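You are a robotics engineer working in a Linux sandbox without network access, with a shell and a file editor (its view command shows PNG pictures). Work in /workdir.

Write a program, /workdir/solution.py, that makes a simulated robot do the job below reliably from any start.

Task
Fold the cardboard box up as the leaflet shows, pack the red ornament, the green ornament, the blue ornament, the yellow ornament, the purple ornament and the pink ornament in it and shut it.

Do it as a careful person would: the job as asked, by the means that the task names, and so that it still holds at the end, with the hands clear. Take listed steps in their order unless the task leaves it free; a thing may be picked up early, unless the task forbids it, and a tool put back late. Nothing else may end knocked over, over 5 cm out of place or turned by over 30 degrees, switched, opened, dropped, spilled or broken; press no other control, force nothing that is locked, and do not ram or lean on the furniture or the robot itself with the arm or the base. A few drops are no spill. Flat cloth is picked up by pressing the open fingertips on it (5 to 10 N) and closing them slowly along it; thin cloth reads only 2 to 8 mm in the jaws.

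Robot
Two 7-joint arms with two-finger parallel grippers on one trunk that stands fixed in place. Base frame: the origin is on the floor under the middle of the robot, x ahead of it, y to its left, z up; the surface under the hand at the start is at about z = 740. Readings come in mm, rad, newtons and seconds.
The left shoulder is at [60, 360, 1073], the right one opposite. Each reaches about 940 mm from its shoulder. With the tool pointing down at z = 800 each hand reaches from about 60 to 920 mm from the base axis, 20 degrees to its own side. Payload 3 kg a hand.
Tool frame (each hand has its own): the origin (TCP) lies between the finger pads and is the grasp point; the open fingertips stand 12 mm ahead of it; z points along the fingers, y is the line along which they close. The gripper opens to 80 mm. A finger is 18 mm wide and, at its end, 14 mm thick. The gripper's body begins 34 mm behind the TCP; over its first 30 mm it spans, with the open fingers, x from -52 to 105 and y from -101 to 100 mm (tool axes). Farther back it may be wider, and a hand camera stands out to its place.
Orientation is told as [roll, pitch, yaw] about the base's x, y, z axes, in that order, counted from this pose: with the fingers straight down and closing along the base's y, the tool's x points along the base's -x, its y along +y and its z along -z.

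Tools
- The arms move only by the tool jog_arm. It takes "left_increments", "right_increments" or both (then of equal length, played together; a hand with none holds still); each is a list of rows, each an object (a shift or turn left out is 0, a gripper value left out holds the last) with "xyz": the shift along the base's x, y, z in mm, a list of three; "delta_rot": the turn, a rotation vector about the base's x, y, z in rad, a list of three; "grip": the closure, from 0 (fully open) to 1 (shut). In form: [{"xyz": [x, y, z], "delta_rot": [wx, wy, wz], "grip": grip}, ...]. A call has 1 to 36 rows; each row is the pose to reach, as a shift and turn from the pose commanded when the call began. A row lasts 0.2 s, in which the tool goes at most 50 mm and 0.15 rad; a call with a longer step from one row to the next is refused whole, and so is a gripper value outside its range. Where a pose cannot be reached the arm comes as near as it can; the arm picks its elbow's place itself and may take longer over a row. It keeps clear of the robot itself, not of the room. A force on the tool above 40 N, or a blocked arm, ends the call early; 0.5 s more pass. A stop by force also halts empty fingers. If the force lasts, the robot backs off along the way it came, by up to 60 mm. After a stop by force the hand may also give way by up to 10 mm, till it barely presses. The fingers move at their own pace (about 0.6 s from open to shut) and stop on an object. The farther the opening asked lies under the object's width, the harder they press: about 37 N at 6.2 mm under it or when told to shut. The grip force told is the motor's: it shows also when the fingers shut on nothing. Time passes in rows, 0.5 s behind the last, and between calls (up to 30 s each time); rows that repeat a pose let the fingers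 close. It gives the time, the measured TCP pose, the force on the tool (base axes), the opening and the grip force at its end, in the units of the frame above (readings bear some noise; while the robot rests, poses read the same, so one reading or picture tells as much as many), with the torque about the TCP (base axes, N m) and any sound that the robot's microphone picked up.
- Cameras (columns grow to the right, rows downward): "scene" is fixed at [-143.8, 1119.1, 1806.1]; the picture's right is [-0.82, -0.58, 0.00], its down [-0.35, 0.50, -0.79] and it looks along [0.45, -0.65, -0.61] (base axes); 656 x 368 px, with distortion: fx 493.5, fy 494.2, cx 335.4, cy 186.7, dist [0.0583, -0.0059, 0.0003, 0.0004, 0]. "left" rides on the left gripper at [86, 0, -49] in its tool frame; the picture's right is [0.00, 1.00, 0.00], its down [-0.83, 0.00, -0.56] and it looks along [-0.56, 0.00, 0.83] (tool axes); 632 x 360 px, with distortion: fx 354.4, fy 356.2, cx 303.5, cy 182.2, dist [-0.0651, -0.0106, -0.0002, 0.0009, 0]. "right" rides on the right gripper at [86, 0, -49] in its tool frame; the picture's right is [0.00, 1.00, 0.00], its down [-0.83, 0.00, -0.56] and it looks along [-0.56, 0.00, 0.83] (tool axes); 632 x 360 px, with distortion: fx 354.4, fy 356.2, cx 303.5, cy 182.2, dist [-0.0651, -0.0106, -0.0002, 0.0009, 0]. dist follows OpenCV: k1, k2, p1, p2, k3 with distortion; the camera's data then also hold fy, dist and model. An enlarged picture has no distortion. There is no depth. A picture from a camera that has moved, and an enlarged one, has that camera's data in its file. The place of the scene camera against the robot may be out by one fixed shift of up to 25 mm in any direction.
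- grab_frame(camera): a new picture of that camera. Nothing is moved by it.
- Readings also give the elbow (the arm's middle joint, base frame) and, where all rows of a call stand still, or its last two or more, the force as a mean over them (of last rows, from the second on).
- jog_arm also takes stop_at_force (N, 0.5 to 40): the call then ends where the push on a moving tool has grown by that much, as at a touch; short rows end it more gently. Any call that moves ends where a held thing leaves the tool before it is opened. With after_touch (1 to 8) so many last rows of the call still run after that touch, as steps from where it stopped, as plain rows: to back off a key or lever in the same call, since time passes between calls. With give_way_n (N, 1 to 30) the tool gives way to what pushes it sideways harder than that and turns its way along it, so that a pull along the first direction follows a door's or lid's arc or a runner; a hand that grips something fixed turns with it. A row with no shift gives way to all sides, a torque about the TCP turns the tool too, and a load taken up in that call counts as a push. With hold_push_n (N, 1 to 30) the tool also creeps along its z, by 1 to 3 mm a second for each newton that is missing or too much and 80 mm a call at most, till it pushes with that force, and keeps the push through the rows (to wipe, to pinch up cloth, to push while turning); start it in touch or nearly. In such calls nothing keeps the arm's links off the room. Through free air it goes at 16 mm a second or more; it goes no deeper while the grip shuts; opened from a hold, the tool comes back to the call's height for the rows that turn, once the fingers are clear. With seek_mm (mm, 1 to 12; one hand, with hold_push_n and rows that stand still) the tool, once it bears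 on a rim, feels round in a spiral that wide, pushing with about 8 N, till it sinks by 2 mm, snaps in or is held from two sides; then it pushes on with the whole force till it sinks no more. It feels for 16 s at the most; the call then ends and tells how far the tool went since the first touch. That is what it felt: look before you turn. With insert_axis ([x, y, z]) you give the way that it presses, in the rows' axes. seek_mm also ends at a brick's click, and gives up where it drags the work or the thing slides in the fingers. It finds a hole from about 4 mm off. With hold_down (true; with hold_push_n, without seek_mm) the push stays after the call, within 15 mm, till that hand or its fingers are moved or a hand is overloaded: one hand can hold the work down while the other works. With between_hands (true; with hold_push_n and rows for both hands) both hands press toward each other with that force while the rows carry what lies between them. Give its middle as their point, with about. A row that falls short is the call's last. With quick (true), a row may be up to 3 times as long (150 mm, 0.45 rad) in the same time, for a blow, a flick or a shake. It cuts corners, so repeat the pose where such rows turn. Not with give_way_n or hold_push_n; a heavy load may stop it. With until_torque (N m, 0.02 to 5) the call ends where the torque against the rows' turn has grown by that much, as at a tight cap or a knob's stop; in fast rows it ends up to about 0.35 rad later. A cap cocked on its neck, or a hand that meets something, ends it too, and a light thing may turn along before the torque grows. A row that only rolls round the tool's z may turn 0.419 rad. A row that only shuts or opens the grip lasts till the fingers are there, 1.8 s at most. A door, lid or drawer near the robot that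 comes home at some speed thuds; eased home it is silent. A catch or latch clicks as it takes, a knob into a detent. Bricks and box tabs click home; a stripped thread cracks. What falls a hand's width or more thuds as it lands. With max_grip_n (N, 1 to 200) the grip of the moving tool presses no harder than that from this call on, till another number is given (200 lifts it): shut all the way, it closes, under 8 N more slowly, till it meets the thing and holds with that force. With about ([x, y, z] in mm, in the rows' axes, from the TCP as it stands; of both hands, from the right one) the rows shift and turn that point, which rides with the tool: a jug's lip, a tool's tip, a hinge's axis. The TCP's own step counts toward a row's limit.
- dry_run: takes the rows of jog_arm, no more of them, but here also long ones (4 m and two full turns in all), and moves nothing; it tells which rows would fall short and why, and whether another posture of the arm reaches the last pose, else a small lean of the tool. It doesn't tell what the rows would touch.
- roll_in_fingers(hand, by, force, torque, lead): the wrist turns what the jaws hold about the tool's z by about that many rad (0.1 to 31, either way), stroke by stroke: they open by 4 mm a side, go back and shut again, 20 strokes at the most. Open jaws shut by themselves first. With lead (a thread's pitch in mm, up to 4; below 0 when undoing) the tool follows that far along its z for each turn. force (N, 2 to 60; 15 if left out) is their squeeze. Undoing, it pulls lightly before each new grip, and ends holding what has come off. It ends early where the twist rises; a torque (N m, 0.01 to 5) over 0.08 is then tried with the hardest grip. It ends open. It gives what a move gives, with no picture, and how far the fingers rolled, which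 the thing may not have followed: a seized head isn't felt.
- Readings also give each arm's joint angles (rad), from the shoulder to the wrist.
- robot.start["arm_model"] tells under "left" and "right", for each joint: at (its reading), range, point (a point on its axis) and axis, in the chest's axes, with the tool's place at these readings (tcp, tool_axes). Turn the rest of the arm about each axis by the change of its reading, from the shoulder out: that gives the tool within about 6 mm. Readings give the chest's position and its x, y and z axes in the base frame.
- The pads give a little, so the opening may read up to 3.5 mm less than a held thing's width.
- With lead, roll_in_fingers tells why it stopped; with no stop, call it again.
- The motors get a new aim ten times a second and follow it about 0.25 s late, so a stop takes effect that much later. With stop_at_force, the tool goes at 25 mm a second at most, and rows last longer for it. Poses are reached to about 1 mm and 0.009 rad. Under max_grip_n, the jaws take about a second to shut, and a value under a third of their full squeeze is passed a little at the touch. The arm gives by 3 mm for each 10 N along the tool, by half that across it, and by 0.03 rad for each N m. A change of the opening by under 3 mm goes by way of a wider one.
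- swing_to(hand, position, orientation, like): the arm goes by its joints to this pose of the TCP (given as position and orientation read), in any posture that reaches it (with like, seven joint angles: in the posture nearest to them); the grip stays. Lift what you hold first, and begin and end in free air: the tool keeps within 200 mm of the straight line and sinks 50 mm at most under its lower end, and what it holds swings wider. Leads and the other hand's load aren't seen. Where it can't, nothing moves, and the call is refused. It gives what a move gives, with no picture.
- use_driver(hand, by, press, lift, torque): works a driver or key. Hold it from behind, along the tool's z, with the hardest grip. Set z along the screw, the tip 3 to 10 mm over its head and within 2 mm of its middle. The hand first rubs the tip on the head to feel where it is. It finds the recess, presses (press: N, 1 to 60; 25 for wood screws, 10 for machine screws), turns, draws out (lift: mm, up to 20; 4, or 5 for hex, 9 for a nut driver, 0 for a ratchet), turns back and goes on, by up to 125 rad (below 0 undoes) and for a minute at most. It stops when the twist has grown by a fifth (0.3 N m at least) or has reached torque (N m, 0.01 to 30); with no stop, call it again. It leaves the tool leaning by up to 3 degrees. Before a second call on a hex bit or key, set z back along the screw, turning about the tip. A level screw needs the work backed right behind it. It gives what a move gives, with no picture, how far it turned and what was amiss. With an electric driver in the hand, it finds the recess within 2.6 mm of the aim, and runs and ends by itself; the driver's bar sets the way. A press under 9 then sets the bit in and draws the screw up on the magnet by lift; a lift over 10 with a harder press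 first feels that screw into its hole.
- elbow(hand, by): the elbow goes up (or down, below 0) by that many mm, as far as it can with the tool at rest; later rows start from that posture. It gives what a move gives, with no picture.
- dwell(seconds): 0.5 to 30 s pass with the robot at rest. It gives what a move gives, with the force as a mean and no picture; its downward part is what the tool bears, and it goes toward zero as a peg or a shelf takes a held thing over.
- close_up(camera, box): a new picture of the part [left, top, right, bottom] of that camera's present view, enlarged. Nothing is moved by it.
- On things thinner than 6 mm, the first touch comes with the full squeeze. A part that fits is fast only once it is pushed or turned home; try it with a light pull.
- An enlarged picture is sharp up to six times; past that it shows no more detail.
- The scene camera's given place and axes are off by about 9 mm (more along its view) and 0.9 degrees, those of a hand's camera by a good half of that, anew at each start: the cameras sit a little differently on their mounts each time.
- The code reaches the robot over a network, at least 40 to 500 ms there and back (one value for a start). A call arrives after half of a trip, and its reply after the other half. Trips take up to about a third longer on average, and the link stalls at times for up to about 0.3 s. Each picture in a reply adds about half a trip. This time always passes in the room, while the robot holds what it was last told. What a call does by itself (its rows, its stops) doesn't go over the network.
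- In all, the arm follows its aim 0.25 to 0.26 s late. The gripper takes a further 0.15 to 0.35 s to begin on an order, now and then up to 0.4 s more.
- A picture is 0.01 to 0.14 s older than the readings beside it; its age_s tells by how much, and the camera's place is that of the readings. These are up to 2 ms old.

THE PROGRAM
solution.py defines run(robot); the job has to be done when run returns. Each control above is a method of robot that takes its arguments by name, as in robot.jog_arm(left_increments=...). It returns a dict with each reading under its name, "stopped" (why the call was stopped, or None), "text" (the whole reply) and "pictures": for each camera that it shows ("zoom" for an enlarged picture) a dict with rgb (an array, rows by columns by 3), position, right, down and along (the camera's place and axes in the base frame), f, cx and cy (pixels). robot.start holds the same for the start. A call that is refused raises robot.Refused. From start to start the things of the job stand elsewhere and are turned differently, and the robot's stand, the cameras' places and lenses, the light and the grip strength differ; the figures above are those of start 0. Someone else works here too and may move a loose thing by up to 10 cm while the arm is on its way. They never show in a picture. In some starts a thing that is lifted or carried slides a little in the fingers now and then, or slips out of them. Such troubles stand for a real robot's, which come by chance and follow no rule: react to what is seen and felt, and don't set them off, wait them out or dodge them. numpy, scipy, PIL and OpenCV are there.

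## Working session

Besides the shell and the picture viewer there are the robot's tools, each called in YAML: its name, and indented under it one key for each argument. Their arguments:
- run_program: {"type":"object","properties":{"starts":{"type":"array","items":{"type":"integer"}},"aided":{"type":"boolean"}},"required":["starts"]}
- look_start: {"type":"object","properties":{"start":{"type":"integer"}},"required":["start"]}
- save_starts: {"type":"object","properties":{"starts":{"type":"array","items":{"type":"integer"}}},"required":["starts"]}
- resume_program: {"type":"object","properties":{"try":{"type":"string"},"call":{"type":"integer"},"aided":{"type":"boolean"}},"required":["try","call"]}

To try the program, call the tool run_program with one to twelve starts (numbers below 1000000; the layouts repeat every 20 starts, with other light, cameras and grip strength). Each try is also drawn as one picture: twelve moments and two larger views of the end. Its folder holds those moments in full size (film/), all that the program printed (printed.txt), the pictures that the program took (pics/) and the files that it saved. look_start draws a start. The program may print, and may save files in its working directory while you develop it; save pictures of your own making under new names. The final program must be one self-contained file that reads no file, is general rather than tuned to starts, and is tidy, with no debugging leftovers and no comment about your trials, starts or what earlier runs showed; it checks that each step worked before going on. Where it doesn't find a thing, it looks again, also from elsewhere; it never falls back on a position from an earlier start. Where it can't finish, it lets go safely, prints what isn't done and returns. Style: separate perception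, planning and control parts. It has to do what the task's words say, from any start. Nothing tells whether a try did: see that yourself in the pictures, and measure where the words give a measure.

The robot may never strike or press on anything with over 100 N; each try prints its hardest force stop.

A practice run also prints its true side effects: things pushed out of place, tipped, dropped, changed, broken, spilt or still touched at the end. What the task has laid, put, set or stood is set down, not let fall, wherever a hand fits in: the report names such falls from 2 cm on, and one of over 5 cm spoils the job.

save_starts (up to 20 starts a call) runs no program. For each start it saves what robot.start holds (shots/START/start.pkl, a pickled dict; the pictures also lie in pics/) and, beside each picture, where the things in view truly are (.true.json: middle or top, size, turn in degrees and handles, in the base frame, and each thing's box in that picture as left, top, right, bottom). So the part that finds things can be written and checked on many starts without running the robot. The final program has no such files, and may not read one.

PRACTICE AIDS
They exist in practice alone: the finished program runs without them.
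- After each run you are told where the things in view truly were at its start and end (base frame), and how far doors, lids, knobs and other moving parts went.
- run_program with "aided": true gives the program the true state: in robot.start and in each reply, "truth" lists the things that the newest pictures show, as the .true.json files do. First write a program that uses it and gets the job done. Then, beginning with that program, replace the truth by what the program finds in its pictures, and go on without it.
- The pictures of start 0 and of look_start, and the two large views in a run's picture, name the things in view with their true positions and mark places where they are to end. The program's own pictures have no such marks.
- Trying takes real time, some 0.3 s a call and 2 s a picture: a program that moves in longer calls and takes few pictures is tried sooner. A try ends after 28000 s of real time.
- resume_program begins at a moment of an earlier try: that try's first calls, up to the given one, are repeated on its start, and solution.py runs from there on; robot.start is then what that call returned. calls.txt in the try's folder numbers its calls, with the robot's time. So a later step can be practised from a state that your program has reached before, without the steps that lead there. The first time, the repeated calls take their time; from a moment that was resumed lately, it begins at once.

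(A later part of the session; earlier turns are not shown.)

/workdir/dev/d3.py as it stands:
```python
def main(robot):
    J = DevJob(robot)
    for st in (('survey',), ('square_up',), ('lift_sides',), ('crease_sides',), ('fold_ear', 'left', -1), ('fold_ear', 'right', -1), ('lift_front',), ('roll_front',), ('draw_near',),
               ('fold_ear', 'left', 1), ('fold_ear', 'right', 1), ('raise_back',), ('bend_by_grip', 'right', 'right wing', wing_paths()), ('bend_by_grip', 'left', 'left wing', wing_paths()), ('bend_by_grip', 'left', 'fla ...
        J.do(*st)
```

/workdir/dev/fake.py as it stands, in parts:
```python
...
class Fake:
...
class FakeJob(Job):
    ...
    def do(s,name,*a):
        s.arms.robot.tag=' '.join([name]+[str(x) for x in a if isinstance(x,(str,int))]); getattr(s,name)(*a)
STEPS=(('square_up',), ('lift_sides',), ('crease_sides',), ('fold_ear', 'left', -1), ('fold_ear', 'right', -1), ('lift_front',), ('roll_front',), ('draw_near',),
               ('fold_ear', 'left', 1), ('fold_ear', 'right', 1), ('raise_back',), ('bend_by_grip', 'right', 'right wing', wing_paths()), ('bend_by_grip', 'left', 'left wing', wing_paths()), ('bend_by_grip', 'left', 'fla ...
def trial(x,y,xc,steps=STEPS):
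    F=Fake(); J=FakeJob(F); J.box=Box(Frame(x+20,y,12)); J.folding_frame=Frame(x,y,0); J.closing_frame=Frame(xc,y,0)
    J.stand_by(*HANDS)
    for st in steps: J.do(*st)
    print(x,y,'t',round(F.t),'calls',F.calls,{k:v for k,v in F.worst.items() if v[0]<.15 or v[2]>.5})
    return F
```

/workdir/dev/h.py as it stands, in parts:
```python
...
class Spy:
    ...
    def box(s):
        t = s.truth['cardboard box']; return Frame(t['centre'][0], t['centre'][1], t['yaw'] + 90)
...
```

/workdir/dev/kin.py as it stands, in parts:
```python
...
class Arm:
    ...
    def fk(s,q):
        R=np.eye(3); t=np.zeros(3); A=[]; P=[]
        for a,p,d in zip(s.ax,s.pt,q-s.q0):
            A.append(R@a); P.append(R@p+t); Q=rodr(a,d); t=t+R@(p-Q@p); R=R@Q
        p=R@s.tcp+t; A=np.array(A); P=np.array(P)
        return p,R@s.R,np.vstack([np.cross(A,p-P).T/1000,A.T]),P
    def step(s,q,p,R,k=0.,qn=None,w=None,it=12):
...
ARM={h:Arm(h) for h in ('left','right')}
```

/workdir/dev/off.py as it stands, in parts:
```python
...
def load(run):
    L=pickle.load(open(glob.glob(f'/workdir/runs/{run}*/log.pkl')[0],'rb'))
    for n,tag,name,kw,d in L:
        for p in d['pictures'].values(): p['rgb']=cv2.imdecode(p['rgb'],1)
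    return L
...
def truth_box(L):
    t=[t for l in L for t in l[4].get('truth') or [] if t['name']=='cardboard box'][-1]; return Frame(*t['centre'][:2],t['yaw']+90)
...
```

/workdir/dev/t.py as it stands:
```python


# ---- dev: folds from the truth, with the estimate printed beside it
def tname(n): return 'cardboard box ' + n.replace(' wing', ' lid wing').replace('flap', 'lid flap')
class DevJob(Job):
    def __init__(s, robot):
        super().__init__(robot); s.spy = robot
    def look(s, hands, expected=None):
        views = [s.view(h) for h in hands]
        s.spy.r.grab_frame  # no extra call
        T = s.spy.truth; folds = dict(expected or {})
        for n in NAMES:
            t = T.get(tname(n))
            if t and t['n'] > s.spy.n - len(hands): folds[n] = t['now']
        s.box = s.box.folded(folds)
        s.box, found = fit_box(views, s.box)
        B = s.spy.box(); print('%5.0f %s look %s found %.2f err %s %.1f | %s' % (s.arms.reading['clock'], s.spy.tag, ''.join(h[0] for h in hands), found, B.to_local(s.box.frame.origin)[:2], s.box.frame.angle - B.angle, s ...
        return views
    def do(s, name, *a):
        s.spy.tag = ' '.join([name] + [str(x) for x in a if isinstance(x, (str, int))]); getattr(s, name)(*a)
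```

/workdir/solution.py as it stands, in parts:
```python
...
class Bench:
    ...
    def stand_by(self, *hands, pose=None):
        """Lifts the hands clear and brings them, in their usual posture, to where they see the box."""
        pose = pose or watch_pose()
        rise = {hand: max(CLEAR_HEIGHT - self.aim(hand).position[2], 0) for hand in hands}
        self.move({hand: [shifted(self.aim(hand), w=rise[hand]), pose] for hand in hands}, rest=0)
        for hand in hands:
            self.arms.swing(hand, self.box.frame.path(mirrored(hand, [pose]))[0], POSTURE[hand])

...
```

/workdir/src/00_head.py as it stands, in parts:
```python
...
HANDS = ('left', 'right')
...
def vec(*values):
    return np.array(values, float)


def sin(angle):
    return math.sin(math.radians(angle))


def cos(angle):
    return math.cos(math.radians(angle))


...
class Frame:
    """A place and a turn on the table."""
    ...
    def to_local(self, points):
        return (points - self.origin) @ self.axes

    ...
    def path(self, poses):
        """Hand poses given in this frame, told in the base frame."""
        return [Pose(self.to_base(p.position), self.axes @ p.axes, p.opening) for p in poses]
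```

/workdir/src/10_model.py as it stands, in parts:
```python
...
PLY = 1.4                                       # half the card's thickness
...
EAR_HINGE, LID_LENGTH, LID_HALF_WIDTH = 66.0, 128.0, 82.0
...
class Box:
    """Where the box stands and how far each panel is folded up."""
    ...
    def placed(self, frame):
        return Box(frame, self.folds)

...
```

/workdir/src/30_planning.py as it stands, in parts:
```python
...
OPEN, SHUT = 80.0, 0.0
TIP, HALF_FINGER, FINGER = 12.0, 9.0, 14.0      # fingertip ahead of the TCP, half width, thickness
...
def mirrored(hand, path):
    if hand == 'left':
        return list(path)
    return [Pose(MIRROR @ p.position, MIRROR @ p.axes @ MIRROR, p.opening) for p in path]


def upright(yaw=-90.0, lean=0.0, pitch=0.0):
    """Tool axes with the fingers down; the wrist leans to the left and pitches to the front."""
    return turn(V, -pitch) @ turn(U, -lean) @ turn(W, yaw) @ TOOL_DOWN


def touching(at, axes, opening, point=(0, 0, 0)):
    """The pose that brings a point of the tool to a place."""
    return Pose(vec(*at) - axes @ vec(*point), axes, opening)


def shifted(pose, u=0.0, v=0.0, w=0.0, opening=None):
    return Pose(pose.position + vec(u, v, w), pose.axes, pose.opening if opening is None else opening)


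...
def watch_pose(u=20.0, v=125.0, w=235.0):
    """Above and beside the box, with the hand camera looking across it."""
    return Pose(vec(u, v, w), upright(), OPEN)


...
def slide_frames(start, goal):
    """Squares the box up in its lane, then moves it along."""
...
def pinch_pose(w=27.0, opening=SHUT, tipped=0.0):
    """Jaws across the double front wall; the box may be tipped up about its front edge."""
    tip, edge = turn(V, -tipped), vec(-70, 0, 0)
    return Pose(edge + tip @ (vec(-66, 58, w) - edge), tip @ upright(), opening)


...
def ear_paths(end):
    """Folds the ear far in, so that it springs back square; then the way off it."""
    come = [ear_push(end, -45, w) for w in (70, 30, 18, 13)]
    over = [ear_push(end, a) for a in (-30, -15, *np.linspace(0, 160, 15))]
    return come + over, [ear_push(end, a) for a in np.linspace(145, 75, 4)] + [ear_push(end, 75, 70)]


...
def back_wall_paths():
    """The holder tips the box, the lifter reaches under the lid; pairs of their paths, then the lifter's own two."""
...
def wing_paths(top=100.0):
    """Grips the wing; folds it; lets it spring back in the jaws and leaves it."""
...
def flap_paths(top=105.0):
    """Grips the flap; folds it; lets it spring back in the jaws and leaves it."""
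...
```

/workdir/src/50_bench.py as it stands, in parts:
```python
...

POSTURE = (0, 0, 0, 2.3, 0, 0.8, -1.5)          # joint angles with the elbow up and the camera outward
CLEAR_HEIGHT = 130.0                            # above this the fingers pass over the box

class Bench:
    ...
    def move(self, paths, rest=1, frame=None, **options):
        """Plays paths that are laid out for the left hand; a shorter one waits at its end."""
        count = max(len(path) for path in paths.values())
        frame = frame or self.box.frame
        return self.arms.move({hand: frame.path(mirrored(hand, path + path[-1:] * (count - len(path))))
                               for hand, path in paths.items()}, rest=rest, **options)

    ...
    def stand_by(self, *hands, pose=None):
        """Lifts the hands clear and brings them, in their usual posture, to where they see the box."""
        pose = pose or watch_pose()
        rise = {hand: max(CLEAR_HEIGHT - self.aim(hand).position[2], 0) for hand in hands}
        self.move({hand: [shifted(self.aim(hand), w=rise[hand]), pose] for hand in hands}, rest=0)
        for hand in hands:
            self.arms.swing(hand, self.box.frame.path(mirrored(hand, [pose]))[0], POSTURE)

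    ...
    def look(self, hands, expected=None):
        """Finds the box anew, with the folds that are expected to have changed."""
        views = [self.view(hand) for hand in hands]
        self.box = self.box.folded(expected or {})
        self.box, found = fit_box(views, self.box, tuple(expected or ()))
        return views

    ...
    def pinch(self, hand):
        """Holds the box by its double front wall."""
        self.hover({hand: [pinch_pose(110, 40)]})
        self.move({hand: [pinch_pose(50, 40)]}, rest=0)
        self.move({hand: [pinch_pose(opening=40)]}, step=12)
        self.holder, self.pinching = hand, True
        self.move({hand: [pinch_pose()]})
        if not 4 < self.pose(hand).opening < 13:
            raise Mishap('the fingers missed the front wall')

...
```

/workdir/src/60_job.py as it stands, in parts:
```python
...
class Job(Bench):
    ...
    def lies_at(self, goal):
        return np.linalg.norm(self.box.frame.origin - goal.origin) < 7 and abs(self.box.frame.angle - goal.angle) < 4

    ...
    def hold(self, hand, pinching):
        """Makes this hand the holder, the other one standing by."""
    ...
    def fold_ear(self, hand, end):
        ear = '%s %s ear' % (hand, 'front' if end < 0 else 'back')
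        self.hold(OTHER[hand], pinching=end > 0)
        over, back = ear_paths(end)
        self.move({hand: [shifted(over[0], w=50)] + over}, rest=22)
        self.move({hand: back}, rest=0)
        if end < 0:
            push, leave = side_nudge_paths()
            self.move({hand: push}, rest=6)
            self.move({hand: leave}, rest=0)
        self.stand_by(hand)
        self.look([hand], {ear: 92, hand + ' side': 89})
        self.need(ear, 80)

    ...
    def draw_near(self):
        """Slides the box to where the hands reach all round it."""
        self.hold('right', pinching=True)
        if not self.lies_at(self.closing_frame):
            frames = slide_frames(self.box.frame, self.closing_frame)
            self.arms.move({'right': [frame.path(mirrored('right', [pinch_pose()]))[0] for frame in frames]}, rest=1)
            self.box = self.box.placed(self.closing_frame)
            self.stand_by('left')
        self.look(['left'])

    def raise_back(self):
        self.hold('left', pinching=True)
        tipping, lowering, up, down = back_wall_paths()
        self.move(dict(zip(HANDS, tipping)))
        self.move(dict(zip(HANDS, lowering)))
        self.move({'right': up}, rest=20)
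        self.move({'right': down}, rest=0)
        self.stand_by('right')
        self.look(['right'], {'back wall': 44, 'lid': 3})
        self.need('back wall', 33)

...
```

```bash
cd /workdir && cat > /tmp/a.py <<'E'
exec(open('/workdir/dev/fake.py').read())
P=Frame(470,140,0).path([watch_pose()])[0]
A=ARM['left']; q0,_=A.step(vec(0,0,0,2.3,0,.8,-1.5),P.position,P.axes,it=40)
Q=[]
for sg in (1,-1):
    q=q0.copy(); n0=sg*vec(1,0,-1,0,0,0,0)
    for k in range(90):
        n=np.linalg.svd(A.fk(q)[2])[2][-1]; n*=np.sign(n@n0); n0=n
        q,e=A.step(q+.05*n,P.position,P.axes)
        if k%10==9 and e<1e-3 and np.minimum(q-A.lo,A.hi-q).min()>.1: Q.append(q.round(1))
Q.append(q0.round(1)); Q.sort(key=lambda q:A.fk(q)[3][3][1])
def one(x,y,st,like):
    F=Fake(); J=FakeJob(F); J.box=Box(Frame(x,y,0)); J.folding_frame=J.closing_frame=J.box.frame
    J.stand_by(*HANDS); F.q['left'],_=A.step(like.copy(),*F.cmd['left'][:2],it=40)
    J.stand_by=lambda *a,**k:None
    J.do(*st); w=F.worst[F.tag,'l']; return '%3.0f/%d%s'%(w[0]*100,w[1],'!%-3.0f'%w[2] if w[2]>.5 else '    ')
for st in (('fold_ear','left',-1),('fold_ear','left',1),('raise_back',),('bend_by_grip', 'left', 'left wing', wing_paths()),('bend_by_grip', 'left', 'flap', flap_paths())):
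    print(st[:3])
    for q in Q: print(q,A.fk(q)[3][3].round()[1],' '.join(one(x,y,st,q) for x,y in ((400,161),(400,120),(450,140),(500,140),(583,120))))
E
time python3 /tmp/a.py
```

```text
('fold_ear', 'left', -1)
[-1.4 -1.5  1.3  2.4  1.3  1.7 -2.3] 37.0   1/4!173   4/2!167   9/4      16/2      13/2    
[-1.3 -1.2  1.3  2.4  1.2  1.4 -2.2] 63.0   1/4!32    4/4!30    9/4      24/4      45/2    
[-1.2 -0.9  1.3  2.5  1.   1.2 -2. ] 113.0   1/4!29    5/4!28    8/4      23/4      48/4    
[-1.1 -0.6  1.3  2.5  0.7  1.  -1.9] 181.0   2/4!30    3/4!21    6/4      19/4      36/3    
[-0.9 -0.4  1.1  2.5  0.4  0.8 -1.7] 245.0   2/4!30    0/4!15    3/4      13/4      38/4    
[-0.6 -0.3  0.8  2.5  0.2  0.8 -1.5] 289.0   0/4!28    1/4!19    3/4      14/4      38/4    
[-0.2 -0.2  0.4  2.5  0.1  0.8 -1.4] 331.0   0/4!27    1/4!18    3/4      13/4      38/4    
[ 0.1 -0.2  0.1  2.5  0.   0.8 -1.4] 350.0   0/7!88    3/7!68    0/4       4/6!37   38/4    
[ 0.5 -0.2 -0.2  2.5 -0.1  0.8 -1.3] 367.0   0/4!145   3/7!68    1/4!34    2/6!37   38/4    
[ 0.8 -0.2 -0.6  2.5 -0.2  0.8 -1.2] 390.0   1/4!29    0/4!18    7/4!52   11/4      39/4    
[ 1.1 -0.3 -0.9  2.5 -0.3  0.8 -1.1] 429.0   1/4!28    3/4!25    1/4!14    6/4!72   39/4    
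[ 1.4 -0.4 -1.2  2.5 -0.5  0.9 -1. ] 467.0   2/4!30    2/4!28    1/4!15    0/1       0/1    
[ 1.6 -0.7 -1.3  2.5 -0.8  1.  -0.8] 544.0   4/4!57    1/4!19    5/4      19/4      21/1    
[ 1.7 -1.  -1.4  2.5 -1.   1.3 -0.6] 606.0   1/4!29    4/4!30    8/4      23/4      48/4    
[ 1.8 -1.3 -1.3  2.4 -1.2  1.5 -0.5] 633.0   1/4!219   6/4!106   9/4      23/2      26/2    
('fold_ear', 'left', 1)
[-1.4 -1.5  1.3  2.4  1.3  1.7 -2.3] 37.0  19/2      16/2      16/2      15/2      13/2    
[-1.3 -1.2  1.3  2.4  1.2  1.4 -2.2] 63.0  42/4      45/4      45/2      42/2      36/2    
[-1.2 -0.9  1.3  2.5  1.   1.2 -2. ] 113.0  39/4      42/4      56/4      67/2      56/2    
[-1.1 -0.6  1.3  2.5  0.7  1.  -1.9] 181.0  36/4      39/4      46/3      46/3      43/3    
[-0.9 -0.4  1.1  2.5  0.4  0.8 -1.7] 245.0  33/4      36/4      49/4      63/4      70/2    
[-0.6 -0.3  0.8  2.5  0.2  0.8 -1.5] 289.0  32/4      35/4      48/4      63/4      76/2    
[-0.2 -0.2  0.4  2.5  0.1  0.8 -1.4] 331.0  31/4      34/4      47/4      63/4      87/2    
[ 0.1 -0.2  0.1  2.5  0.   0.8 -1.4] 350.0  31/4      33/4      47/4      63/4      90/2    
[ 0.5 -0.2 -0.2  2.5 -0.1  0.8 -1.3] 367.0  31/4      33/4      47/4      63/4      90/2    
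[ 0.8 -0.2 -0.6  2.5 -0.2  0.8 -1.2] 390.0  31/4      34/4      47/4      63/4      85/2    
[ 1.1 -0.3 -0.9  2.5 -0.3  0.8 -1.1] 429.0  32/4      35/4      47/4      63/4      77/2    
[ 1.4 -0.4 -1.2  2.5 -0.5  0.9 -1. ] 467.0  21/1       5/1      16/1      14/1       7/1    
[ 1.6 -0.7 -1.3  2.5 -0.8  1.  -0.8] 544.0  37/4      39/4      42/1      36/1      17/1    
[ 1.7 -1.  -1.4  2.5 -1.   1.3 -0.6] 606.0  40/4      43/4      48/2      44/2      31/1    
[ 1.8 -1.3 -1.3  2.4 -1.2  1.5 -0.5] 633.0  19/2      21/2      19/2      18/2      17/2    
('raise_back',)
[-1.4 -1.5  1.3  2.4  1.3  1.7 -2.3] 37.0   9/2       7/2       9/2       8/2       6/2    
[-1.3 -1.2  1.3  2.4  1.2  1.4 -2.2] 63.0  14/4      20/4      28/4      38/2      39/2    
[-1.2 -0.9  1.3  2.5  1.   1.2 -2. ] 113.0  15/4      22/4      31/4      44/4      67/4    
[-1.1 -0.6  1.3  2.5  0.7  1.  -1.9] 181.0  12/4      19/4      28/4      41/4      35/3    
[-0.9 -0.4  1.1  2.5  0.4  0.8 -1.7] 245.0   2/3      10/3       4/3       7/3      65/4    
[-0.6 -0.3  0.8  2.5  0.2  0.8 -1.5] 289.0   4/4      10/4      19/4      34/4      63/4    
[-0.2 -0.2  0.4  2.5  0.1  0.8 -1.4] 331.0   1/6!26   10/4       4/6      23/6      48/6    
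[ 0.1 -0.2  0.1  2.5  0.   0.8 -1.4] 350.0   1/6       6/4      14/4      26/4      45/6    
[ 0.5 -0.2 -0.2  2.5 -0.1  0.8 -1.3] 367.0   1/4       5/4      13/4      25/4      45/6    
[ 0.8 -0.2 -0.6  2.5 -0.2  0.8 -1.2] 390.0   3/4!27    9/4      15/6      26/6      46/6    
[ 1.1 -0.3 -0.9  2.5 -0.3  0.8 -1.1] 429.0   4/4!51    7/6      15/6!34   18/6      53/6    
[ 1.4 -0.4 -1.2  2.5 -0.5  0.9 -1. ] 467.0   5/4      10/4!39   20/4!33    0/1       0/1    
[ 1.6 -0.7 -1.3  2.5 -0.8  1.  -0.8] 544.0  11/4       4/1      21/1      29/1      20/1    
[ 1.7 -1.  -1.4  2.5 -1.   1.3 -0.6] 606.0  15/4      21/4      30/4      42/4      57/1    
[ 1.8 -1.3 -1.3  2.4 -1.2  1.5 -0.5] 633.0  11/4      17/4      26/4      37/2      35/2    
('bend_by_grip', 'left', 'left wing')
[-1.4 -1.5  1.3  2.4  1.3  1.7 -2.3] 37.0  27/2      25/2      26/2      25/2      24/2    
[-1.3 -1.2  1.3  2.4  1.2  1.4 -2.2] 63.0  46/4      48/4      51/2      46/1      24/1    
[-1.2 -0.9  1.3  2.5  1.   1.2 -2. ] 113.0  43/4      45/4      47/1      36/1      16/1    
[-1.1 -0.6  1.3  2.5  0.7  1.  -1.9] 181.0  31/4      42/4      36/1      26/1       8/1    
[-0.9 -0.4  1.1  2.5  0.4  0.8 -1.7] 245.0  31/4      35/4      48/4      65/4      54/2    
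[-0.6 -0.3  0.8  2.5  0.2  0.8 -1.5] 289.0  31/4      35/4      48/4      65/4      60/2    
[-0.2 -0.2  0.4  2.5  0.1  0.8 -1.4] 331.0  32/4      35/4      49/4      65/4      74/2    
[ 0.1 -0.2  0.1  2.5  0.   0.8 -1.4] 350.0  32/4      36/4      49/4      66/4      79/2    
[ 0.5 -0.2 -0.2  2.5 -0.1  0.8 -1.3] 367.0  32/4      36/4      51/4      68/4      79/2    
[ 0.8 -0.2 -0.6  2.5 -0.2  0.8 -1.2] 390.0  35/4      37/4      51/4      68/4      75/2    
[ 1.1 -0.3 -0.9  2.5 -0.3  0.8 -1.1] 429.0   6/1       5/1      51/4      68/4      70/2    
[ 1.4 -0.4 -1.2  2.5 -0.5  0.9 -1. ] 467.0   3/1       5/1       5/1       2/1       2/1    
[ 1.6 -0.7 -1.3  2.5 -0.8  1.  -0.8] 544.0  12/1       5/1       5/1       3/1       1/1    
[ 1.7 -1.  -1.4  2.5 -1.   1.3 -0.6] 606.0  33/2      33/2      30/2      28/2      24/2    
[ 1.8 -1.3 -1.3  2.4 -1.2  1.5 -0.5] 633.0   5/2       5/2       5/2       6/2       8/2    
('bend_by_grip', 'left', 'flap')
[-1.4 -1.5  1.3  2.4  1.3  1.7 -2.3] 37.0   0/2       1/2       0/2       2/2      22/2!33 
[-1.3 -1.2  1.3  2.4  1.2  1.4 -2.2] 63.0   9/2       4/2       8/2      11/2      23/5!33 
[-1.2 -0.9  1.3  2.5  1.   1.2 -2. ] 113.0   1/5      12/5       9/5      13/5       0/6!33 
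[-1.1 -0.6  1.3  2.5  0.7  1.  -1.9] 181.0   1/6!86    3/6!117   9/5      14/5       1/3!33 
[-0.9 -0.4  1.1  2.5  0.4  0.8 -1.7] 245.0  25/5      35/5      29/5      30/5       3/6!69 
[-0.6 -0.3  0.8  2.5  0.2  0.8 -1.5] 289.0  24/5      36/5      29/5      30/5       2/6!64 
[-0.2 -0.2  0.4  2.5  0.1  0.8 -1.4] 331.0  23/5      35/5      27/5      26/5       3/6!54 
[ 0.1 -0.2  0.1  2.5  0.   0.8 -1.4] 350.0  22/5      34/5       0/6!49    2/6!64    3/6!96 
[ 0.5 -0.2 -0.2  2.5 -0.1  0.8 -1.3] 367.0   1/6!106   1/6!77    5/6!106   2/6!45    2/6!80 
[ 0.8 -0.2 -0.6  2.5 -0.2  0.8 -1.2] 390.0   1/6!80    3/6!121   5/6!93    1/6!48    2/6!58 
[ 1.1 -0.3 -0.9  2.5 -0.3  0.8 -1.1] 429.0   1/6!112   3/6!104   5/6!90    1/6!57    3/6!67 
[ 1.4 -0.4 -1.2  2.5 -0.5  0.9 -1. ] 467.0  11/1       2/1       0/1       0/1       1/1!49 
[ 1.6 -0.7 -1.3  2.5 -0.8  1.  -0.8] 544.0  25/5      17/1      24/1      12/1       1/1!49 
[ 1.7 -1.  -1.4  2.5 -1.   1.3 -0.6] 606.0  21/5      30/5      25/5      20/1       1/1!49 
[ 1.8 -1.3 -1.3  2.4 -1.2  1.5 -0.5] 633.0  11/5      19/5      16/5      18/5       2/1!75 
real	0m27.668s
user	0m27.600s
sys	0m0.069s
```

```bash
cd /workdir && cat > /tmp/a.py <<'E'
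exec(open('/workdir/dev/fake.py').read())
for k in range(10):
    pass
def mk(ul,vl,extra=0):
    def ear_push(end, angle, w=13.0):
        if angle < 0:
            at, face = vec(end * 96, 89.4 - 47 * sin(angle), w), 1
        else:
            if angle <= 90:
                radius, face = np.interp(angle, [0, 30, 55, 90], [32, 36, 42, 38.6]), 1
            else:
                radius, face = np.interp(angle, [90, 110, 160], [20.6, 19.5, 28]), -1
            at = (vec(end * EAR_HINGE, 88, w) + radius * vec(end * cos(angle), -sin(angle), 0)
                  + PLY * vec(end * sin(angle), cos(angle), 0))
        axes=upright(lean=vl*max(cos(angle),0)-extra*max(sin(angle),0),pitch=-end*ul*max(sin(angle),0))
        return touching(at, axes, SHUT, (-HALF_FINGER * face, -end * FINGER, TIP))
    return ear_push
def one(x,y,st):
    F=Fake(); J=FakeJob(F); J.box=Box(Frame(x,y,0)); J.folding_frame=J.closing_frame=J.box.frame
    J.stand_by(*HANDS)
    J.stand_by=lambda *a,**k:None
    J.do(*st); w=F.worst[F.tag,'l']; return '%3.0f/%d%s'%(w[0]*100,w[1],'!%-3.0f'%w[2] if w[2]>.5 else '    ')
for POSTURE in ((-.6,-.3,.8,2.5,.2,.8,-1.5),(-1.1,-.6,1.3,2.5,.7,1,-1.9),(1.7,-1,-1.4,2.5,-1,1.3,-.6)):
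  for a in ((10,10),(5,10),(0,10),(0,5),(0,0),(-5,5),(0,5,10),(5,5,15)):
    ear_push=mk(*a); print(a,' '.join(one(x,y,('fold_ear','left',-1)) for x,y in ((380,150),(400,161),(400,120),(450,140),(500,140),(583,120))))
for k in range(10):
    L=load('061_start%d'%k); B=truth_box(L); t=[t for l in L for t in l[4].get('truth') or [] if t['name']=='blue t-shirt'][0]; print(k,B.origin[0],t['centre'][0]-477)
E
time python3 /tmp/a.py
```

```text
(10, 10)   1/4!174   0/4!28    1/4!19    3/4      14/4      38/4    
(5, 10)   1/4!112   0/4!28    1/4!19    3/4      14/4      38/4    
(0, 10)   1/4!112   0/4!28    1/4!19    3/4      14/4      38/4    
(0, 5)   1/4!110   1/4!27    0/4!18    1/4      13/4      38/4    
(0, 0)   1/4!106   1/4!26    1/4!16    1/4      14/4      40/4    
(-5, 5)   1/4!108   1/4!27    0/4!18    1/4      13/4      38/4    
(0, 5, 10)   1/4!108   1/4!27    0/4!18    1/4      13/4      38/4    
(5, 5, 15)   1/4!108   1/4!27    0/4!18    1/4      13/4      38/4    
(10, 10)   1/4!180   2/4!30    3/4!21    6/4      19/4      35/3    
(5, 10)   3/4!139   2/4!30    3/4!21    6/4      19/4      40/3    
(0, 10)   5/4!139   2/4!30    3/4!21    6/4      19/4      42/3    
(0, 5)   5/4!110   2/4!29    0/4!20    6/4      20/4      43/4    
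(0, 0)   4/4!109   3/4!28    1/4!18    7/4      20/4      44/4    
(-5, 5)   5/4!110   2/4!29    0/4!20    6/4      20/4      43/4    
(0, 5, 10)   5/4!110   2/4!29    0/4!20    6/4      20/4      43/4    
(5, 5, 15)   5/4!110   2/4!29    0/4!20    6/4      20/4      43/4    
(10, 10)   2/4!171   1/4!29    4/4!30    8/4      23/4      48/4    
(5, 10)   3/4!149   1/4!29    4/4!30    8/4      23/4      48/4    
(0, 10)   6/4!128   1/4!29    4/4!30    8/4      23/4      48/4    
(0, 5)   7/4!128   2/4!29    0/4!26    9/4      24/4      49/4    
(0, 0)   6/4!110   2/4!28    1/4!25   10/4      24/4      50/4    
(-5, 5)   6/4!125   2/4!29    0/4!26    9/4      24/4      49/4    
(0, 5, 10)   8/4!126   2/4!29    0/4!26    9/4      24/4      49/4    
(5, 5, 15)   7/4!133   2/4!29    0/4!26    9/4      24/4      44/1    
0 513.0 0.0
1 458.0 -50.0
2 386.0 -100.0
3 524.0 0.0
4 391.0 -100.0
5 609.0 100.0
6 388.0 -50.0
7 459.0 -50.0
8 412.0 -50.0
9 432.0 -50.0
real	0m13.241s
user	0m13.098s
sys	0m0.103s
```

```bash
cd /workdir && python3 - <<'E'
s=open('/tmp/a.py').read()
s=s[:s.index('for POSTURE')]
exec(s)
POSTURE=(-.6,-.3,.8,2.5,.2,.8,-1.5)
ear_push=mk(10,10)
F=Fake(); J=FakeJob(F); J.box=Box(Frame(400,161,0)); J.stand_by(*HANDS); J.do('fold_ear','left',-1)
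T=[t for t in F.trace if t[0].startswith('fold')]; last=None
for t in T:
    p=t[1]['left']
    if last is None or np.abs(p.position-last).max()>6: print(J.box.frame.to_local(p.position).round(),t[2]['left'], np.linalg.norm(ARM['left'].fk(t[2]['left'])[0]-p.position).round()); last=p.position
E
```

```text
[ 20. 125. 235.] [-0.45 -0.51  0.69  2.75  0.43  0.85 -1.69] 0.0
[-12. 127. 209.] [-0.38 -0.55  0.66  2.87  0.52  0.79 -1.74] 0.0
[-45. 129. 183.] [-0.3  -0.59  0.64  2.98  0.62  0.73 -1.79] 0.0
[-78. 131. 157.] [-0.64 -0.96  1.16  3.03  1.19  1.05 -2.14] 0.0
[-110.  133.  131.] [-0.74 -0.96  1.35  3.03  1.39  1.06 -2.24] 29.0
[-110.  133.  106.] [-0.81 -0.96  1.5   3.03  1.53  1.05 -2.3 ] 23.0
[-110.  133.   81.] [-0.9  -0.71  1.61  3.03  1.63  0.8  -2.41] 15.0
[-110.  133.   41.] [-1.07 -0.68  1.84  3.    1.79  0.75 -2.51] 0.0
[-110.  133.   29.] [-1.15 -0.71  1.93  2.98  1.85  0.77 -2.55] 0.0
[-110.  124.   24.] [-1.17 -0.71  1.96  2.96  1.89  0.78 -2.57] 0.0
[-110.  112.   23.] [-1.15 -0.7   1.97  2.96  1.9   0.78 -2.55] 0.0
[-112.  100.   23.] [-1.12 -0.68  1.97  2.95  1.91  0.76 -2.52] 0.0
[-113.   94.   23.] [-1.08 -0.68  1.99  2.95  1.97  0.73 -2.53] 0.0
[-114.   86.   22.] [-1.05 -0.68  2.01  2.95  2.03  0.7  -2.52] 0.0
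[-112.   79.   22.] [-1.02 -0.69  2.03  2.94  2.07  0.66 -2.51] 0.0
[-110.   71.   22.] [-0.99 -0.7   2.06  2.92  2.09  0.62 -2.48] 0.0
[-105.   64.   22.] [-0.98 -0.72  2.08  2.9   2.09  0.58 -2.44] 0.0
[-98.  60.  22.] [-0.99 -0.73  2.1   2.87  2.06  0.55 -2.4 ] 0.0
[-90.  59.  22.] [-1.01 -0.75  2.11  2.85  2.02  0.52 -2.35] 0.0
[-83.  58.  22.] [-1.03 -0.76  2.12  2.83  1.97  0.5  -2.31] 0.0
[-75.  60.  23.] [-1.06 -0.76  2.11  2.82  1.92  0.52 -2.31] 0.0
[-65.  62.  23.] [-1.11 -0.76  2.09  2.8   1.83  0.55 -2.28] 0.0
[-55.  68.  24.] [-1.17 -0.76  2.06  2.78  1.71  0.61 -2.25] 0.0
[-61.  63.  24.] [-1.13 -0.76  2.08  2.79  1.79  0.57 -2.27] 0.0
[-72.  60.  23.] [-1.08 -0.76  2.11  2.81  1.9   0.52 -2.3 ] 0.0
[-80.  59.  22.] [-1.04 -0.76  2.12  2.82  1.96  0.5  -2.31] 0.0
[-93.  59.  22.] [-1.01 -0.73  2.11  2.86  2.04  0.53 -2.38] 0.0
[-93.  59.  51.] [-0.91 -0.6   1.97  2.91  1.89  0.43 -2.31] 0.0
[-93.  59.  79.] [-0.74 -0.42  1.75  2.96  1.68  0.3  -2.18] 0.0
[-69.  88.  76.] [-0.93 -0.44  1.74  2.94  1.46  0.39 -2.17] 0.0
[-45. 117.  72.] [-1.15 -0.5   1.77  2.88  1.29  0.51 -2.17] 0.0
[-45. 117.  34.] [-1.46 -0.54  2.11  2.81  1.49  0.46 -2.34] 0.0
[-45. 107.  34.] [-1.44 -0.54  2.11  2.8   1.48  0.45 -2.3 ] 0.0
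[-45.  99.  34.] [-1.42 -0.53  2.12  2.79  1.47  0.45 -2.27] 0.0
[-45. 109.  34.] [-1.44 -0.54  2.11  2.8   1.48  0.45 -2.31] 0.0
[-45. 109.  58.] [-1.31 -0.43  1.95  2.86  1.3   0.42 -2.17] 0.0
[-45. 109.  82.] [-1.06 -0.37  1.66  2.91  1.1   0.42 -2.02] 0.0
[-45. 109. 106.] [-0.81 -0.44  1.39  2.93  1.01  0.51 -1.95] 0.0
[-45. 109. 130.] [-0.68 -0.56  1.25  2.94  0.98  0.65 -1.93] 0.0
[-23. 114. 165.] [-0.69 -0.65  1.14  2.88  0.88  0.79 -1.92] 0.0
[ -2. 120. 200.] [-0.72 -0.69  1.06  2.81  0.8   0.9  -1.92] 0.0
[ 20. 125. 235.] [-0.77 -0.71  1.01  2.72  0.72  0.99 -1.91] 0.0
```

```bash
cd /workdir && python3 - <<'E'
s=open('src/30_planning.py').read()
s=s.replace("""    come = [ear_push(end, -45, w) for w in (70, 30, 18, 13)]
""","""    come = [shifted(ear_push(end, -45), u=-end * u, w=w) for u, w in ((60, 60), (45, 20), (25, 5), (0, 0))]
""").replace("+ [ear_push(end, 75, 70)]","+ [ear_push(end, 75, 55)]")
open('src/30_planning.py','w').write(s)
s=open('src/50_bench.py').read()
s=s.replace("POSTURE = (0, 0, 0, 2.3, 0, 0.8, -1.5)          # joint angles with the elbow up and the camera outward","POSTURE = {'left': (-0.6, -0.3, 0.8, 2.5, 0.2, 0.8, -1.5), 'right': (0, 0, 0, 2.3, 0, 0.8, -1.5)}").replace(", POSTURE)",", POSTURE[hand])").replace("CLEAR_HEIGHT = 130.0","CLEAR_HEIGHT = 100.0").replace("pinch_pose(110, 40)","pinch_pose(95, 40)")
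open('src/50_bench.py','w').write(s)
s=open('src/60_job.py').read()
s=s.replace("self.move({hand: [shifted(over[0], w=50)] + over}, rest=22)","self.move({hand: over}, rest=22)")
s=s.replace("""        self.hold('right', pinching=True)
        if not self.lies_at(self.closing_frame):
            frames = slide_frames(self.box.frame, self.closing_frame)
            self.arms.move({'right': [frame.path(mirrored('right', [pinch_pose()]))[0] for frame in frames]}, rest=1)
            self.box = self.box.placed(self.closing_frame)
            self.stand_by('left')
        self.look(['left'])
""","""        self.hold('left', pinching=True)
        if not self.lies_at(self.closing_frame):
            frames = slide_frames(self.box.frame, self.closing_frame)
            self.arms.move({'left': [frame.path([pinch_pose()])[0] for frame in frames]}, rest=1)
            self.box = self.box.placed(self.closing_frame)
            self.stand_by('right')
        self.look(['right'])
""")
s=s.replace("""        self.hold('left', pinching=True)
        tipping, lowering, up, down = back_wall_paths()
        self.move(dict(zip(HANDS, tipping)))
        self.move(dict(zip(HANDS, lowering)))
        self.move({'right': up}, rest=20)
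        self.move({'right': down}, rest=0)
        self.stand_by('right')
        self.look(['right'], {'back wall': 44, 'lid': 3})
""","""        self.hold('right', pinching=True)
        tipping, lowering, up, down = back_wall_paths()
        self.move(dict(zip(('right', 'left'), tipping)))
        self.move(dict(zip(('right', 'left'), lowering)))
        self.move({'left': up}, rest=20)
        self.move({'left': down}, rest=0)
        self.stand_by('left')
        self.look(['left'], {'back wall': 44, 'lid': 3})
""")
open('src/60_job.py','w').write(s)
for f in ('dev/fake.py','dev/d3.py'):
    s=open(f).read()
    s=s.replace("('fold_ear', 'left', 1), ('fold_ear', 'right', 1), ('raise_back',), ('bend_by_grip', 'right', 'right wing', wing_paths()), ('bend_by_grip', 'left', 'left wing', wing_paths()), ('bend_by_grip', 'left', 'flap', flap_paths()))","('fold_ear', 'right', 1), ('fold_ear', 'left', 1), ('raise_back',), ('bend_by_grip', 'left', 'left wing', wing_paths()), ('bend_by_grip', 'left', 'flap', flap_paths()), ('bend_by_grip', 'right', 'right wing', wing_paths()))")
    open(f,'w').write(s)
exec(open('/workdir/dev/fake.py').read())
for x,y,xc in ((350,140,350),(380,140,380),(400,106,400),(400,161,400),(450,140,450),(500,140,490),(583,161,503),(583,106,503)): F=trial(x,y,xc)
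E
```

```text
350 140 t 298 calls 126 {('', 'l'): [0.13, 4, 0.1], ('lift_sides', 'l'): [0.0, 3, 0.1], ('crease_sides', 'l'): [0.03, 4, 0.1], ('fold_ear left -1', 'l'): [0.0, 4, 29.6], ('draw_near', 'l'): [0.03, 4, 0.1], ('fold_ear left 1', 'l'): [0.01, 4, 0.1], ('bend_by_grip right right wing', 'l'): [0.03, 4, 0.1]}
380 140 t 298 calls 126 {('lift_sides', 'l'): [0.0, 3, 0.1], ('crease_sides', 'l'): [0.1, 4, 0.1], ('fold_ear left -1', 'l'): [0.01, 4, 15.5], ('draw_near', 'l'): [0.04, 4, 0.1], ('fold_ear left 1', 'l'): [0.01, 4, 0.1], ('bend_by_grip right right wing', 'l'): [0.04, 4, 0.1]}
400 106 t 298 calls 126 {('fold_ear left -1', 'l'): [0.0, 6, 0.1], ('draw_near', 'l'): [0.13, 4, 0], ('fold_ear left 1', 'l'): [0.13, 4, 0.1], ('bend_by_grip right right wing', 'l'): [0.13, 4, 0]}
400 161 t 298 calls 126 {('fold_ear left -1', 'l'): [0.01, 4, 11.2], ('draw_near', 'l'): [0.05, 4, 0.1], ('fold_ear left 1', 'l'): [0.04, 4, 0.1], ('bend_by_grip right right wing', 'l'): [0.05, 4, 0.1]}
450 140 t 298 calls 126 {('fold_ear left -1', 'l'): [0.04, 4, 0.1]}
500 140 t 303 calls 129 {}
583 161 t 304 calls 129 {}
583 106 t 304 calls 129 {}
```

```bash
cd /workdir && python3 - <<'E'
exec(open('/workdir/dev/fake.py').read())
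for x,y in ((400,161),(350,140)):
  F=trial(x,y,x)
  B=Frame(x,y,0); last=None
  for t in F.trace:
    p=t[1]['left']; e=np.linalg.norm(ARM['left'].fk(t[2]['left'])[0]-p.position)
    if (e>.5 or t[2]['left'][3]>3.0) and (last is None or np.abs(p.position-last).max()>12): print(t[0],B.to_local(p.position).round(),t[2]['left'],e.round()); last=p.position
E
```

```text
400 161 t 298 calls 126 {('fold_ear left -1', 'l'): [0.01, 4, 11.2], ('draw_near', 'l'): [0.05, 4, 0.1], ('fold_ear left 1', 'l'): [0.04, 4, 0.1], ('bend_by_grip right right wing', 'l'): [0.05, 4, 0.1]}
fold_ear left -1 [-110.  133.   24.] [-0.72  0.52  1.09  3.01  1.12 -0.38 -2.37] 0.0
fold_ear left -1 [-110.  112.   23.] [-0.74  0.58  1.13  3.01  1.09 -0.41 -2.33] 0.0
fold_ear left -1 [-112.  100.   23.] [-0.71  0.61  1.14  3.    1.09 -0.43 -2.31] 0.0
fold_ear left -1 [-114.   86.   22.] [-0.62  0.65  1.09  3.02  0.95 -0.55 -2.13] 8.0
fold_ear left -1 [-110.   71.   22.] [-0.36  0.56  0.95  3.02  0.81 -0.55 -1.87] 12.0
fold_ear left -1 [-98.  60.  22.] [-0.08  0.49  0.76  3.02  0.75 -0.55 -1.69] 0.0
fold_ear left -1 [-69.  88.  68.] [ 1.02  0.05 -0.38  3.02  0.82 -0.02 -1.75] 0.0
350 140 t 298 calls 126 {('', 'l'): [0.13, 4, 0.1], ('lift_sides', 'l'): [0.0, 3, 0.1], ('crease_sides', 'l'): [0.03, 4, 0.1], ('fold_ear left -1', 'l'): [0.0, 4, 29.6], ('draw_near', 'l'): [0.03, 4, 0.1], ('fold_ear left 1', 'l'): [0.01, 4, 0.1], ('bend_by_grip right right wing', 'l'): [0.03, 4, 0.1]}
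crease_sides [  0. 136.  94.] [-0.49 -0.16  0.93  3.    0.51  0.27 -1.63] 0.0
crease_sides [  0. 136.  69.] [-0.71  0.02  0.94  3.01 -0.15  0.12 -1.19] 0.0
fold_ear left -1 [-15. 129. 159.] [-0.47 -0.7   1.01  3.    0.97  0.81 -1.93] 0.0
fold_ear left -1 [-32. 131. 122.] [-0.65 -0.82  1.33  3.02  1.33  0.9  -2.13] 0.0
fold_ear left -1 [-50. 133.  84.] [-0.81 -0.83  1.6   3.02  1.62  0.91 -2.31] 6.0
fold_ear left -1 [-65. 133.  44.] [-0.92 -0.79  1.82  3.01  1.81  0.85 -2.39] 0.0
fold_ear left -1 [-85. 133.  29.] [-0.91 -0.78  1.93  3.03  1.94  0.84 -2.42] 0.0
fold_ear left -1 [-110.  133.   24.] [-1.15 -0.43  2.09  3.03  2.02  0.49 -2.61] 0.0
fold_ear left -1 [-110.  112.   23.] [-1.14 -0.41  2.1   3.01  2.05  0.5  -2.61] 0.0
fold_ear left -1 [-69.  88.  68.] [-1.24 -0.07  2.18  3.04  1.35  0.   -1.97] 0.0
fold_ear left -1 [-45. 117.  72.] [-0.82 -0.24  1.57  3.02  1.12  0.27 -1.93] 0.0
fold_ear left -1 [-45. 117.  34.] [-1.12 -0.14  1.84  3.03  1.07  0.16 -1.92] 29.0
fold_ear left -1 [-45.  99.  34.] [-1.12 -0.16  1.84  3.01  1.07  0.19 -1.92] 34.0
fold_ear left -1 [-45. 109.  82.] [-0.69 -0.39  1.49  3.01  1.2   0.42 -1.93] 0.0
fold_ear left -1 [-45. 109. 100.] [-0.53 -0.5   1.33  3.03  1.15  0.54 -1.89] 0.0
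fold_ear left -1 [-29. 113. 134.] [-0.47 -0.66  1.17  3.01  1.03  0.72 -1.86] 0.0
draw_near [-44.  75. 130.] [-0.33 -0.61  1.18  3.01  1.02  0.68 -1.7 ] 0.0
draw_near [-66.  58.  95.] [-0.39 -0.44  1.38  3.01  1.12  0.48 -1.68] 0.0
fold_ear left 1 [-66.  58.  64.] [-0.99 -0.09  1.86  3.03  0.78  0.12 -1.48] 0.0
fold_ear left 1 [-66.  58. 102.] [-0.29 -0.42  1.25  3.03  1.03  0.47 -1.62] 0.0
fold_ear left 1 [-44.  75. 135.] [-0.26 -0.59  1.09  3.02  0.94  0.65 -1.65] 0.0
bend_by_grip right right wing [-66.  58.  95.] [-0.39 -0.44  1.38  3.01  1.12  0.48 -1.68] 0.0
```

```bash
cd /workdir && python3 - <<'E'
exec(open('/workdir/dev/fake.py').read())
for like in ((1.7,-1,-1.4,2.5,-1,1.3,-.6),(1.7,-1.15,-1.35,2.5,-1.1,1.4,-.55),(1.6,-.85,-1.35,2.5,-.9,1.15,-.7),(-1.2,-.9,1.3,2.5,1,1.2,-2)):
  POSTURE['left']=like; print(like)
  for x,y,xc in ((350,140,350),(380,140,380),(400,106,400),(400,161,400),(450,140,450),(500,140,490),(583,161,503),(583,106,503)): F=trial(x,y,xc)
E
```

```text
(1.7, -1, -1.4, 2.5, -1, 1.3, -0.6)
350 140 t 298 calls 126 {('', 'l'): [0.13, 4, 0], ('lift_sides', 'l'): [0.13, 4, 0.1], ('crease_sides', 'l'): [0.14, 4, 0.1], ('fold_ear left -1', 'l'): [0.01, 4, 26.7], ('draw_near', 'l'): [0.06, 4, 0], ('fold_ear left 1', 'l'): [0.04, 4, 0.1], ('bend_by_grip right right wing', 'l'): [0.06, 4, 0]}
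380 140 t 298 calls 126 {('fold_ear left -1', 'l'): [0.03, 4, 0.1], ('draw_near', 'l'): [0.14, 4, 0.1], ('fold_ear left 1', 'l'): [0.12, 4, 0.1], ('bend_by_grip right right wing', 'l'): [0.14, 4, 0.1]}
400 106 t 298 calls 126 {('fold_ear left -1', 'l'): [0.11, 4, 0.1]}
400 161 t 298 calls 126 {('fold_ear left -1', 'l'): [0.05, 4, 0.1]}
450 140 t 298 calls 126 {}
500 140 t 303 calls 129 {}
583 161 t 304 calls 129 {}
583 106 t 304 calls 129 {('bend_by_grip left flap', 'l'): [0.11, 1, 0.1]}
(1.7, -1.15, -1.35, 2.5, -1.1, 1.4, -0.55)
350 140 t 298 calls 126 {('', 'l'): [0.13, 4, 0], ('lift_sides', 'l'): [0.14, 4, 0.1], ('fold_ear left -1', 'l'): [0.0, 4, 18.0], ('draw_near', 'l'): [0.07, 4, 0.1], ('fold_ear left 1', 'l'): [0.06, 4, 0.1], ('bend_by_grip right right wing', 'l'): [0.07, 4, 0.1]}
380 140 t 298 calls 126 {('fold_ear left -1', 'l'): [0.01, 4, 0.1], ('draw_near', 'l'): [0.14, 4, 0.1], ('fold_ear left 1', 'l'): [0.14, 4, 0.1], ('raise_back', 'l'): [0.14, 2, 0.1], ('bend_by_grip right right wing', 'l'): [0.14, 4, 0.1]}
400 106 t 298 calls 126 {('fold_ear left -1', 'l'): [0.1, 4, 0.1]}
400 161 t 298 calls 126 {('fold_ear left -1', 'l'): [0.03, 4, 0.1], ('raise_back', 'l'): [0.12, 2, 0.1]}
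450 140 t 298 calls 126 {('raise_back', 'l'): [0.11, 2, 0.1]}
500 140 t 303 calls 129 {('raise_back', 'l'): [0.1, 2, 0.1]}
583 161 t 304 calls 129 {('raise_back', 'l'): [0.09, 2, 0.1]}
583 106 t 304 calls 129 {('raise_back', 'l'): [0.11, 2, 0.1], ('bend_by_grip left flap', 'l'): [0.13, 1, 0.1]}
(1.6, -0.85, -1.35, 2.5, -0.9, 1.15, -0.7)
350 140 t 298 calls 126 {('', 'l'): [0.13, 4, 0], ('square_up', 'l'): [0.14, 1, 0.1], ('lift_sides', 'l'): [0.1, 4, 0.1], ('crease_sides', 'l'): [0.12, 4, 0.1], ('fold_ear left -1', 'l'): [0.01, 4, 11.9], ('draw_near', 'l'): [0.04, 4, 0.1], ('fold_ear left 1', 'l'): [0.02, 4, 0.1], ('bend_by_grip right right wing', 'l'): [0.04, 4, 0.1]}
380 140 t 298 calls 126 {('fold_ear left -1', 'l'): [0.05, 4, 0.1], ('draw_near', 'l'): [0.12, 4, 0], ('fold_ear left 1', 'l'): [0.09, 4, 0.1], ('bend_by_grip right right wing', 'l'): [0.12, 4, 0]}
400 106 t 298 calls 126 {('square_up', 'l'): [0.14, 1, 0.1], ('fold_ear left -1', 'l'): [0.14, 4, 0.1]}
400 161 t 298 calls 126 {('fold_ear left -1', 'l'): [0.07, 4, 0.1], ('draw_near', 'l'): [0.14, 4, 0], ('fold_ear left 1', 'l'): [0.12, 4, 0.1], ('bend_by_grip right right wing', 'l'): [0.14, 4, 0]}
450 140 t 298 calls 126 {}
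500 140 t 303 calls 129 {}
583 161 t 304 calls 129 {}
583 106 t 304 calls 129 {('bend_by_grip left left wing', 'l'): [0.07, 1, 0.1], ('bend_by_grip left flap', 'l'): [0.07, 1, 0.1]}
(-1.2, -0.9, 1.3, 2.5, 1, 1.2, -2)
350 140 t 298 calls 126 {('', 'l'): [0.13, 4, 0.1], ('lift_sides', 'l'): [0.13, 4, 0.1], ('crease_sides', 'l'): [0.14, 4, 0.1], ('fold_ear left -1', 'l'): [0.0, 4, 8.1], ('draw_near', 'l'): [0.07, 4, 0.1], ('fold_ear left 1', 'l'): [0.06, 4, 0.1], ('bend_by_grip left flap', 'l'): [0.05, 5, 0.1], ('bend_by_grip right right wing', 'l'): [0.07, 4, 0.1]}
380 140 t 298 calls 126 {('fold_ear left -1', 'l'): [0.03, 4, 0.1], ('draw_near', 'l'): [0.14, 4, 0.1], ('fold_ear left 1', 'l'): [0.13, 4, 0.1], ('bend_by_grip left flap', 'l'): [0.05, 5, 0.1], ('bend_by_grip right right wing', 'l'): [0.14, 4, 0.1]}
400 106 t 298 calls 126 {('fold_ear left -1', 'l'): [0.11, 4, 0.1]}
400 161 t 298 calls 126 {('fold_ear left -1', 'l'): [0.07, 4, 0.1], ('bend_by_grip left flap', 'l'): [0.01, 5, 0.1]}
450 140 t 298 calls 126 {('bend_by_grip left flap', 'l'): [0.09, 5, 0.1]}
500 140 t 303 calls 129 {('bend_by_grip left flap', 'l'): [0.12, 5, 0.1]}
583 161 t 304 calls 129 {('bend_by_grip left flap', 'l'): [0.09, 5, 0.1]}
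583 106 t 304 calls 129 {}
```

```bash
cd /workdir && sed -i "s/'left': (-0.6, -0.3, 0.8, 2.5, 0.2, 0.8, -1.5)/'left': (1.7, -1, -1.4, 2.5, -1, 1.3, -0.6)/" src/50_bench.py && ./mk2 dev/t.py dev/d3.py
```

```text
(no output)
```

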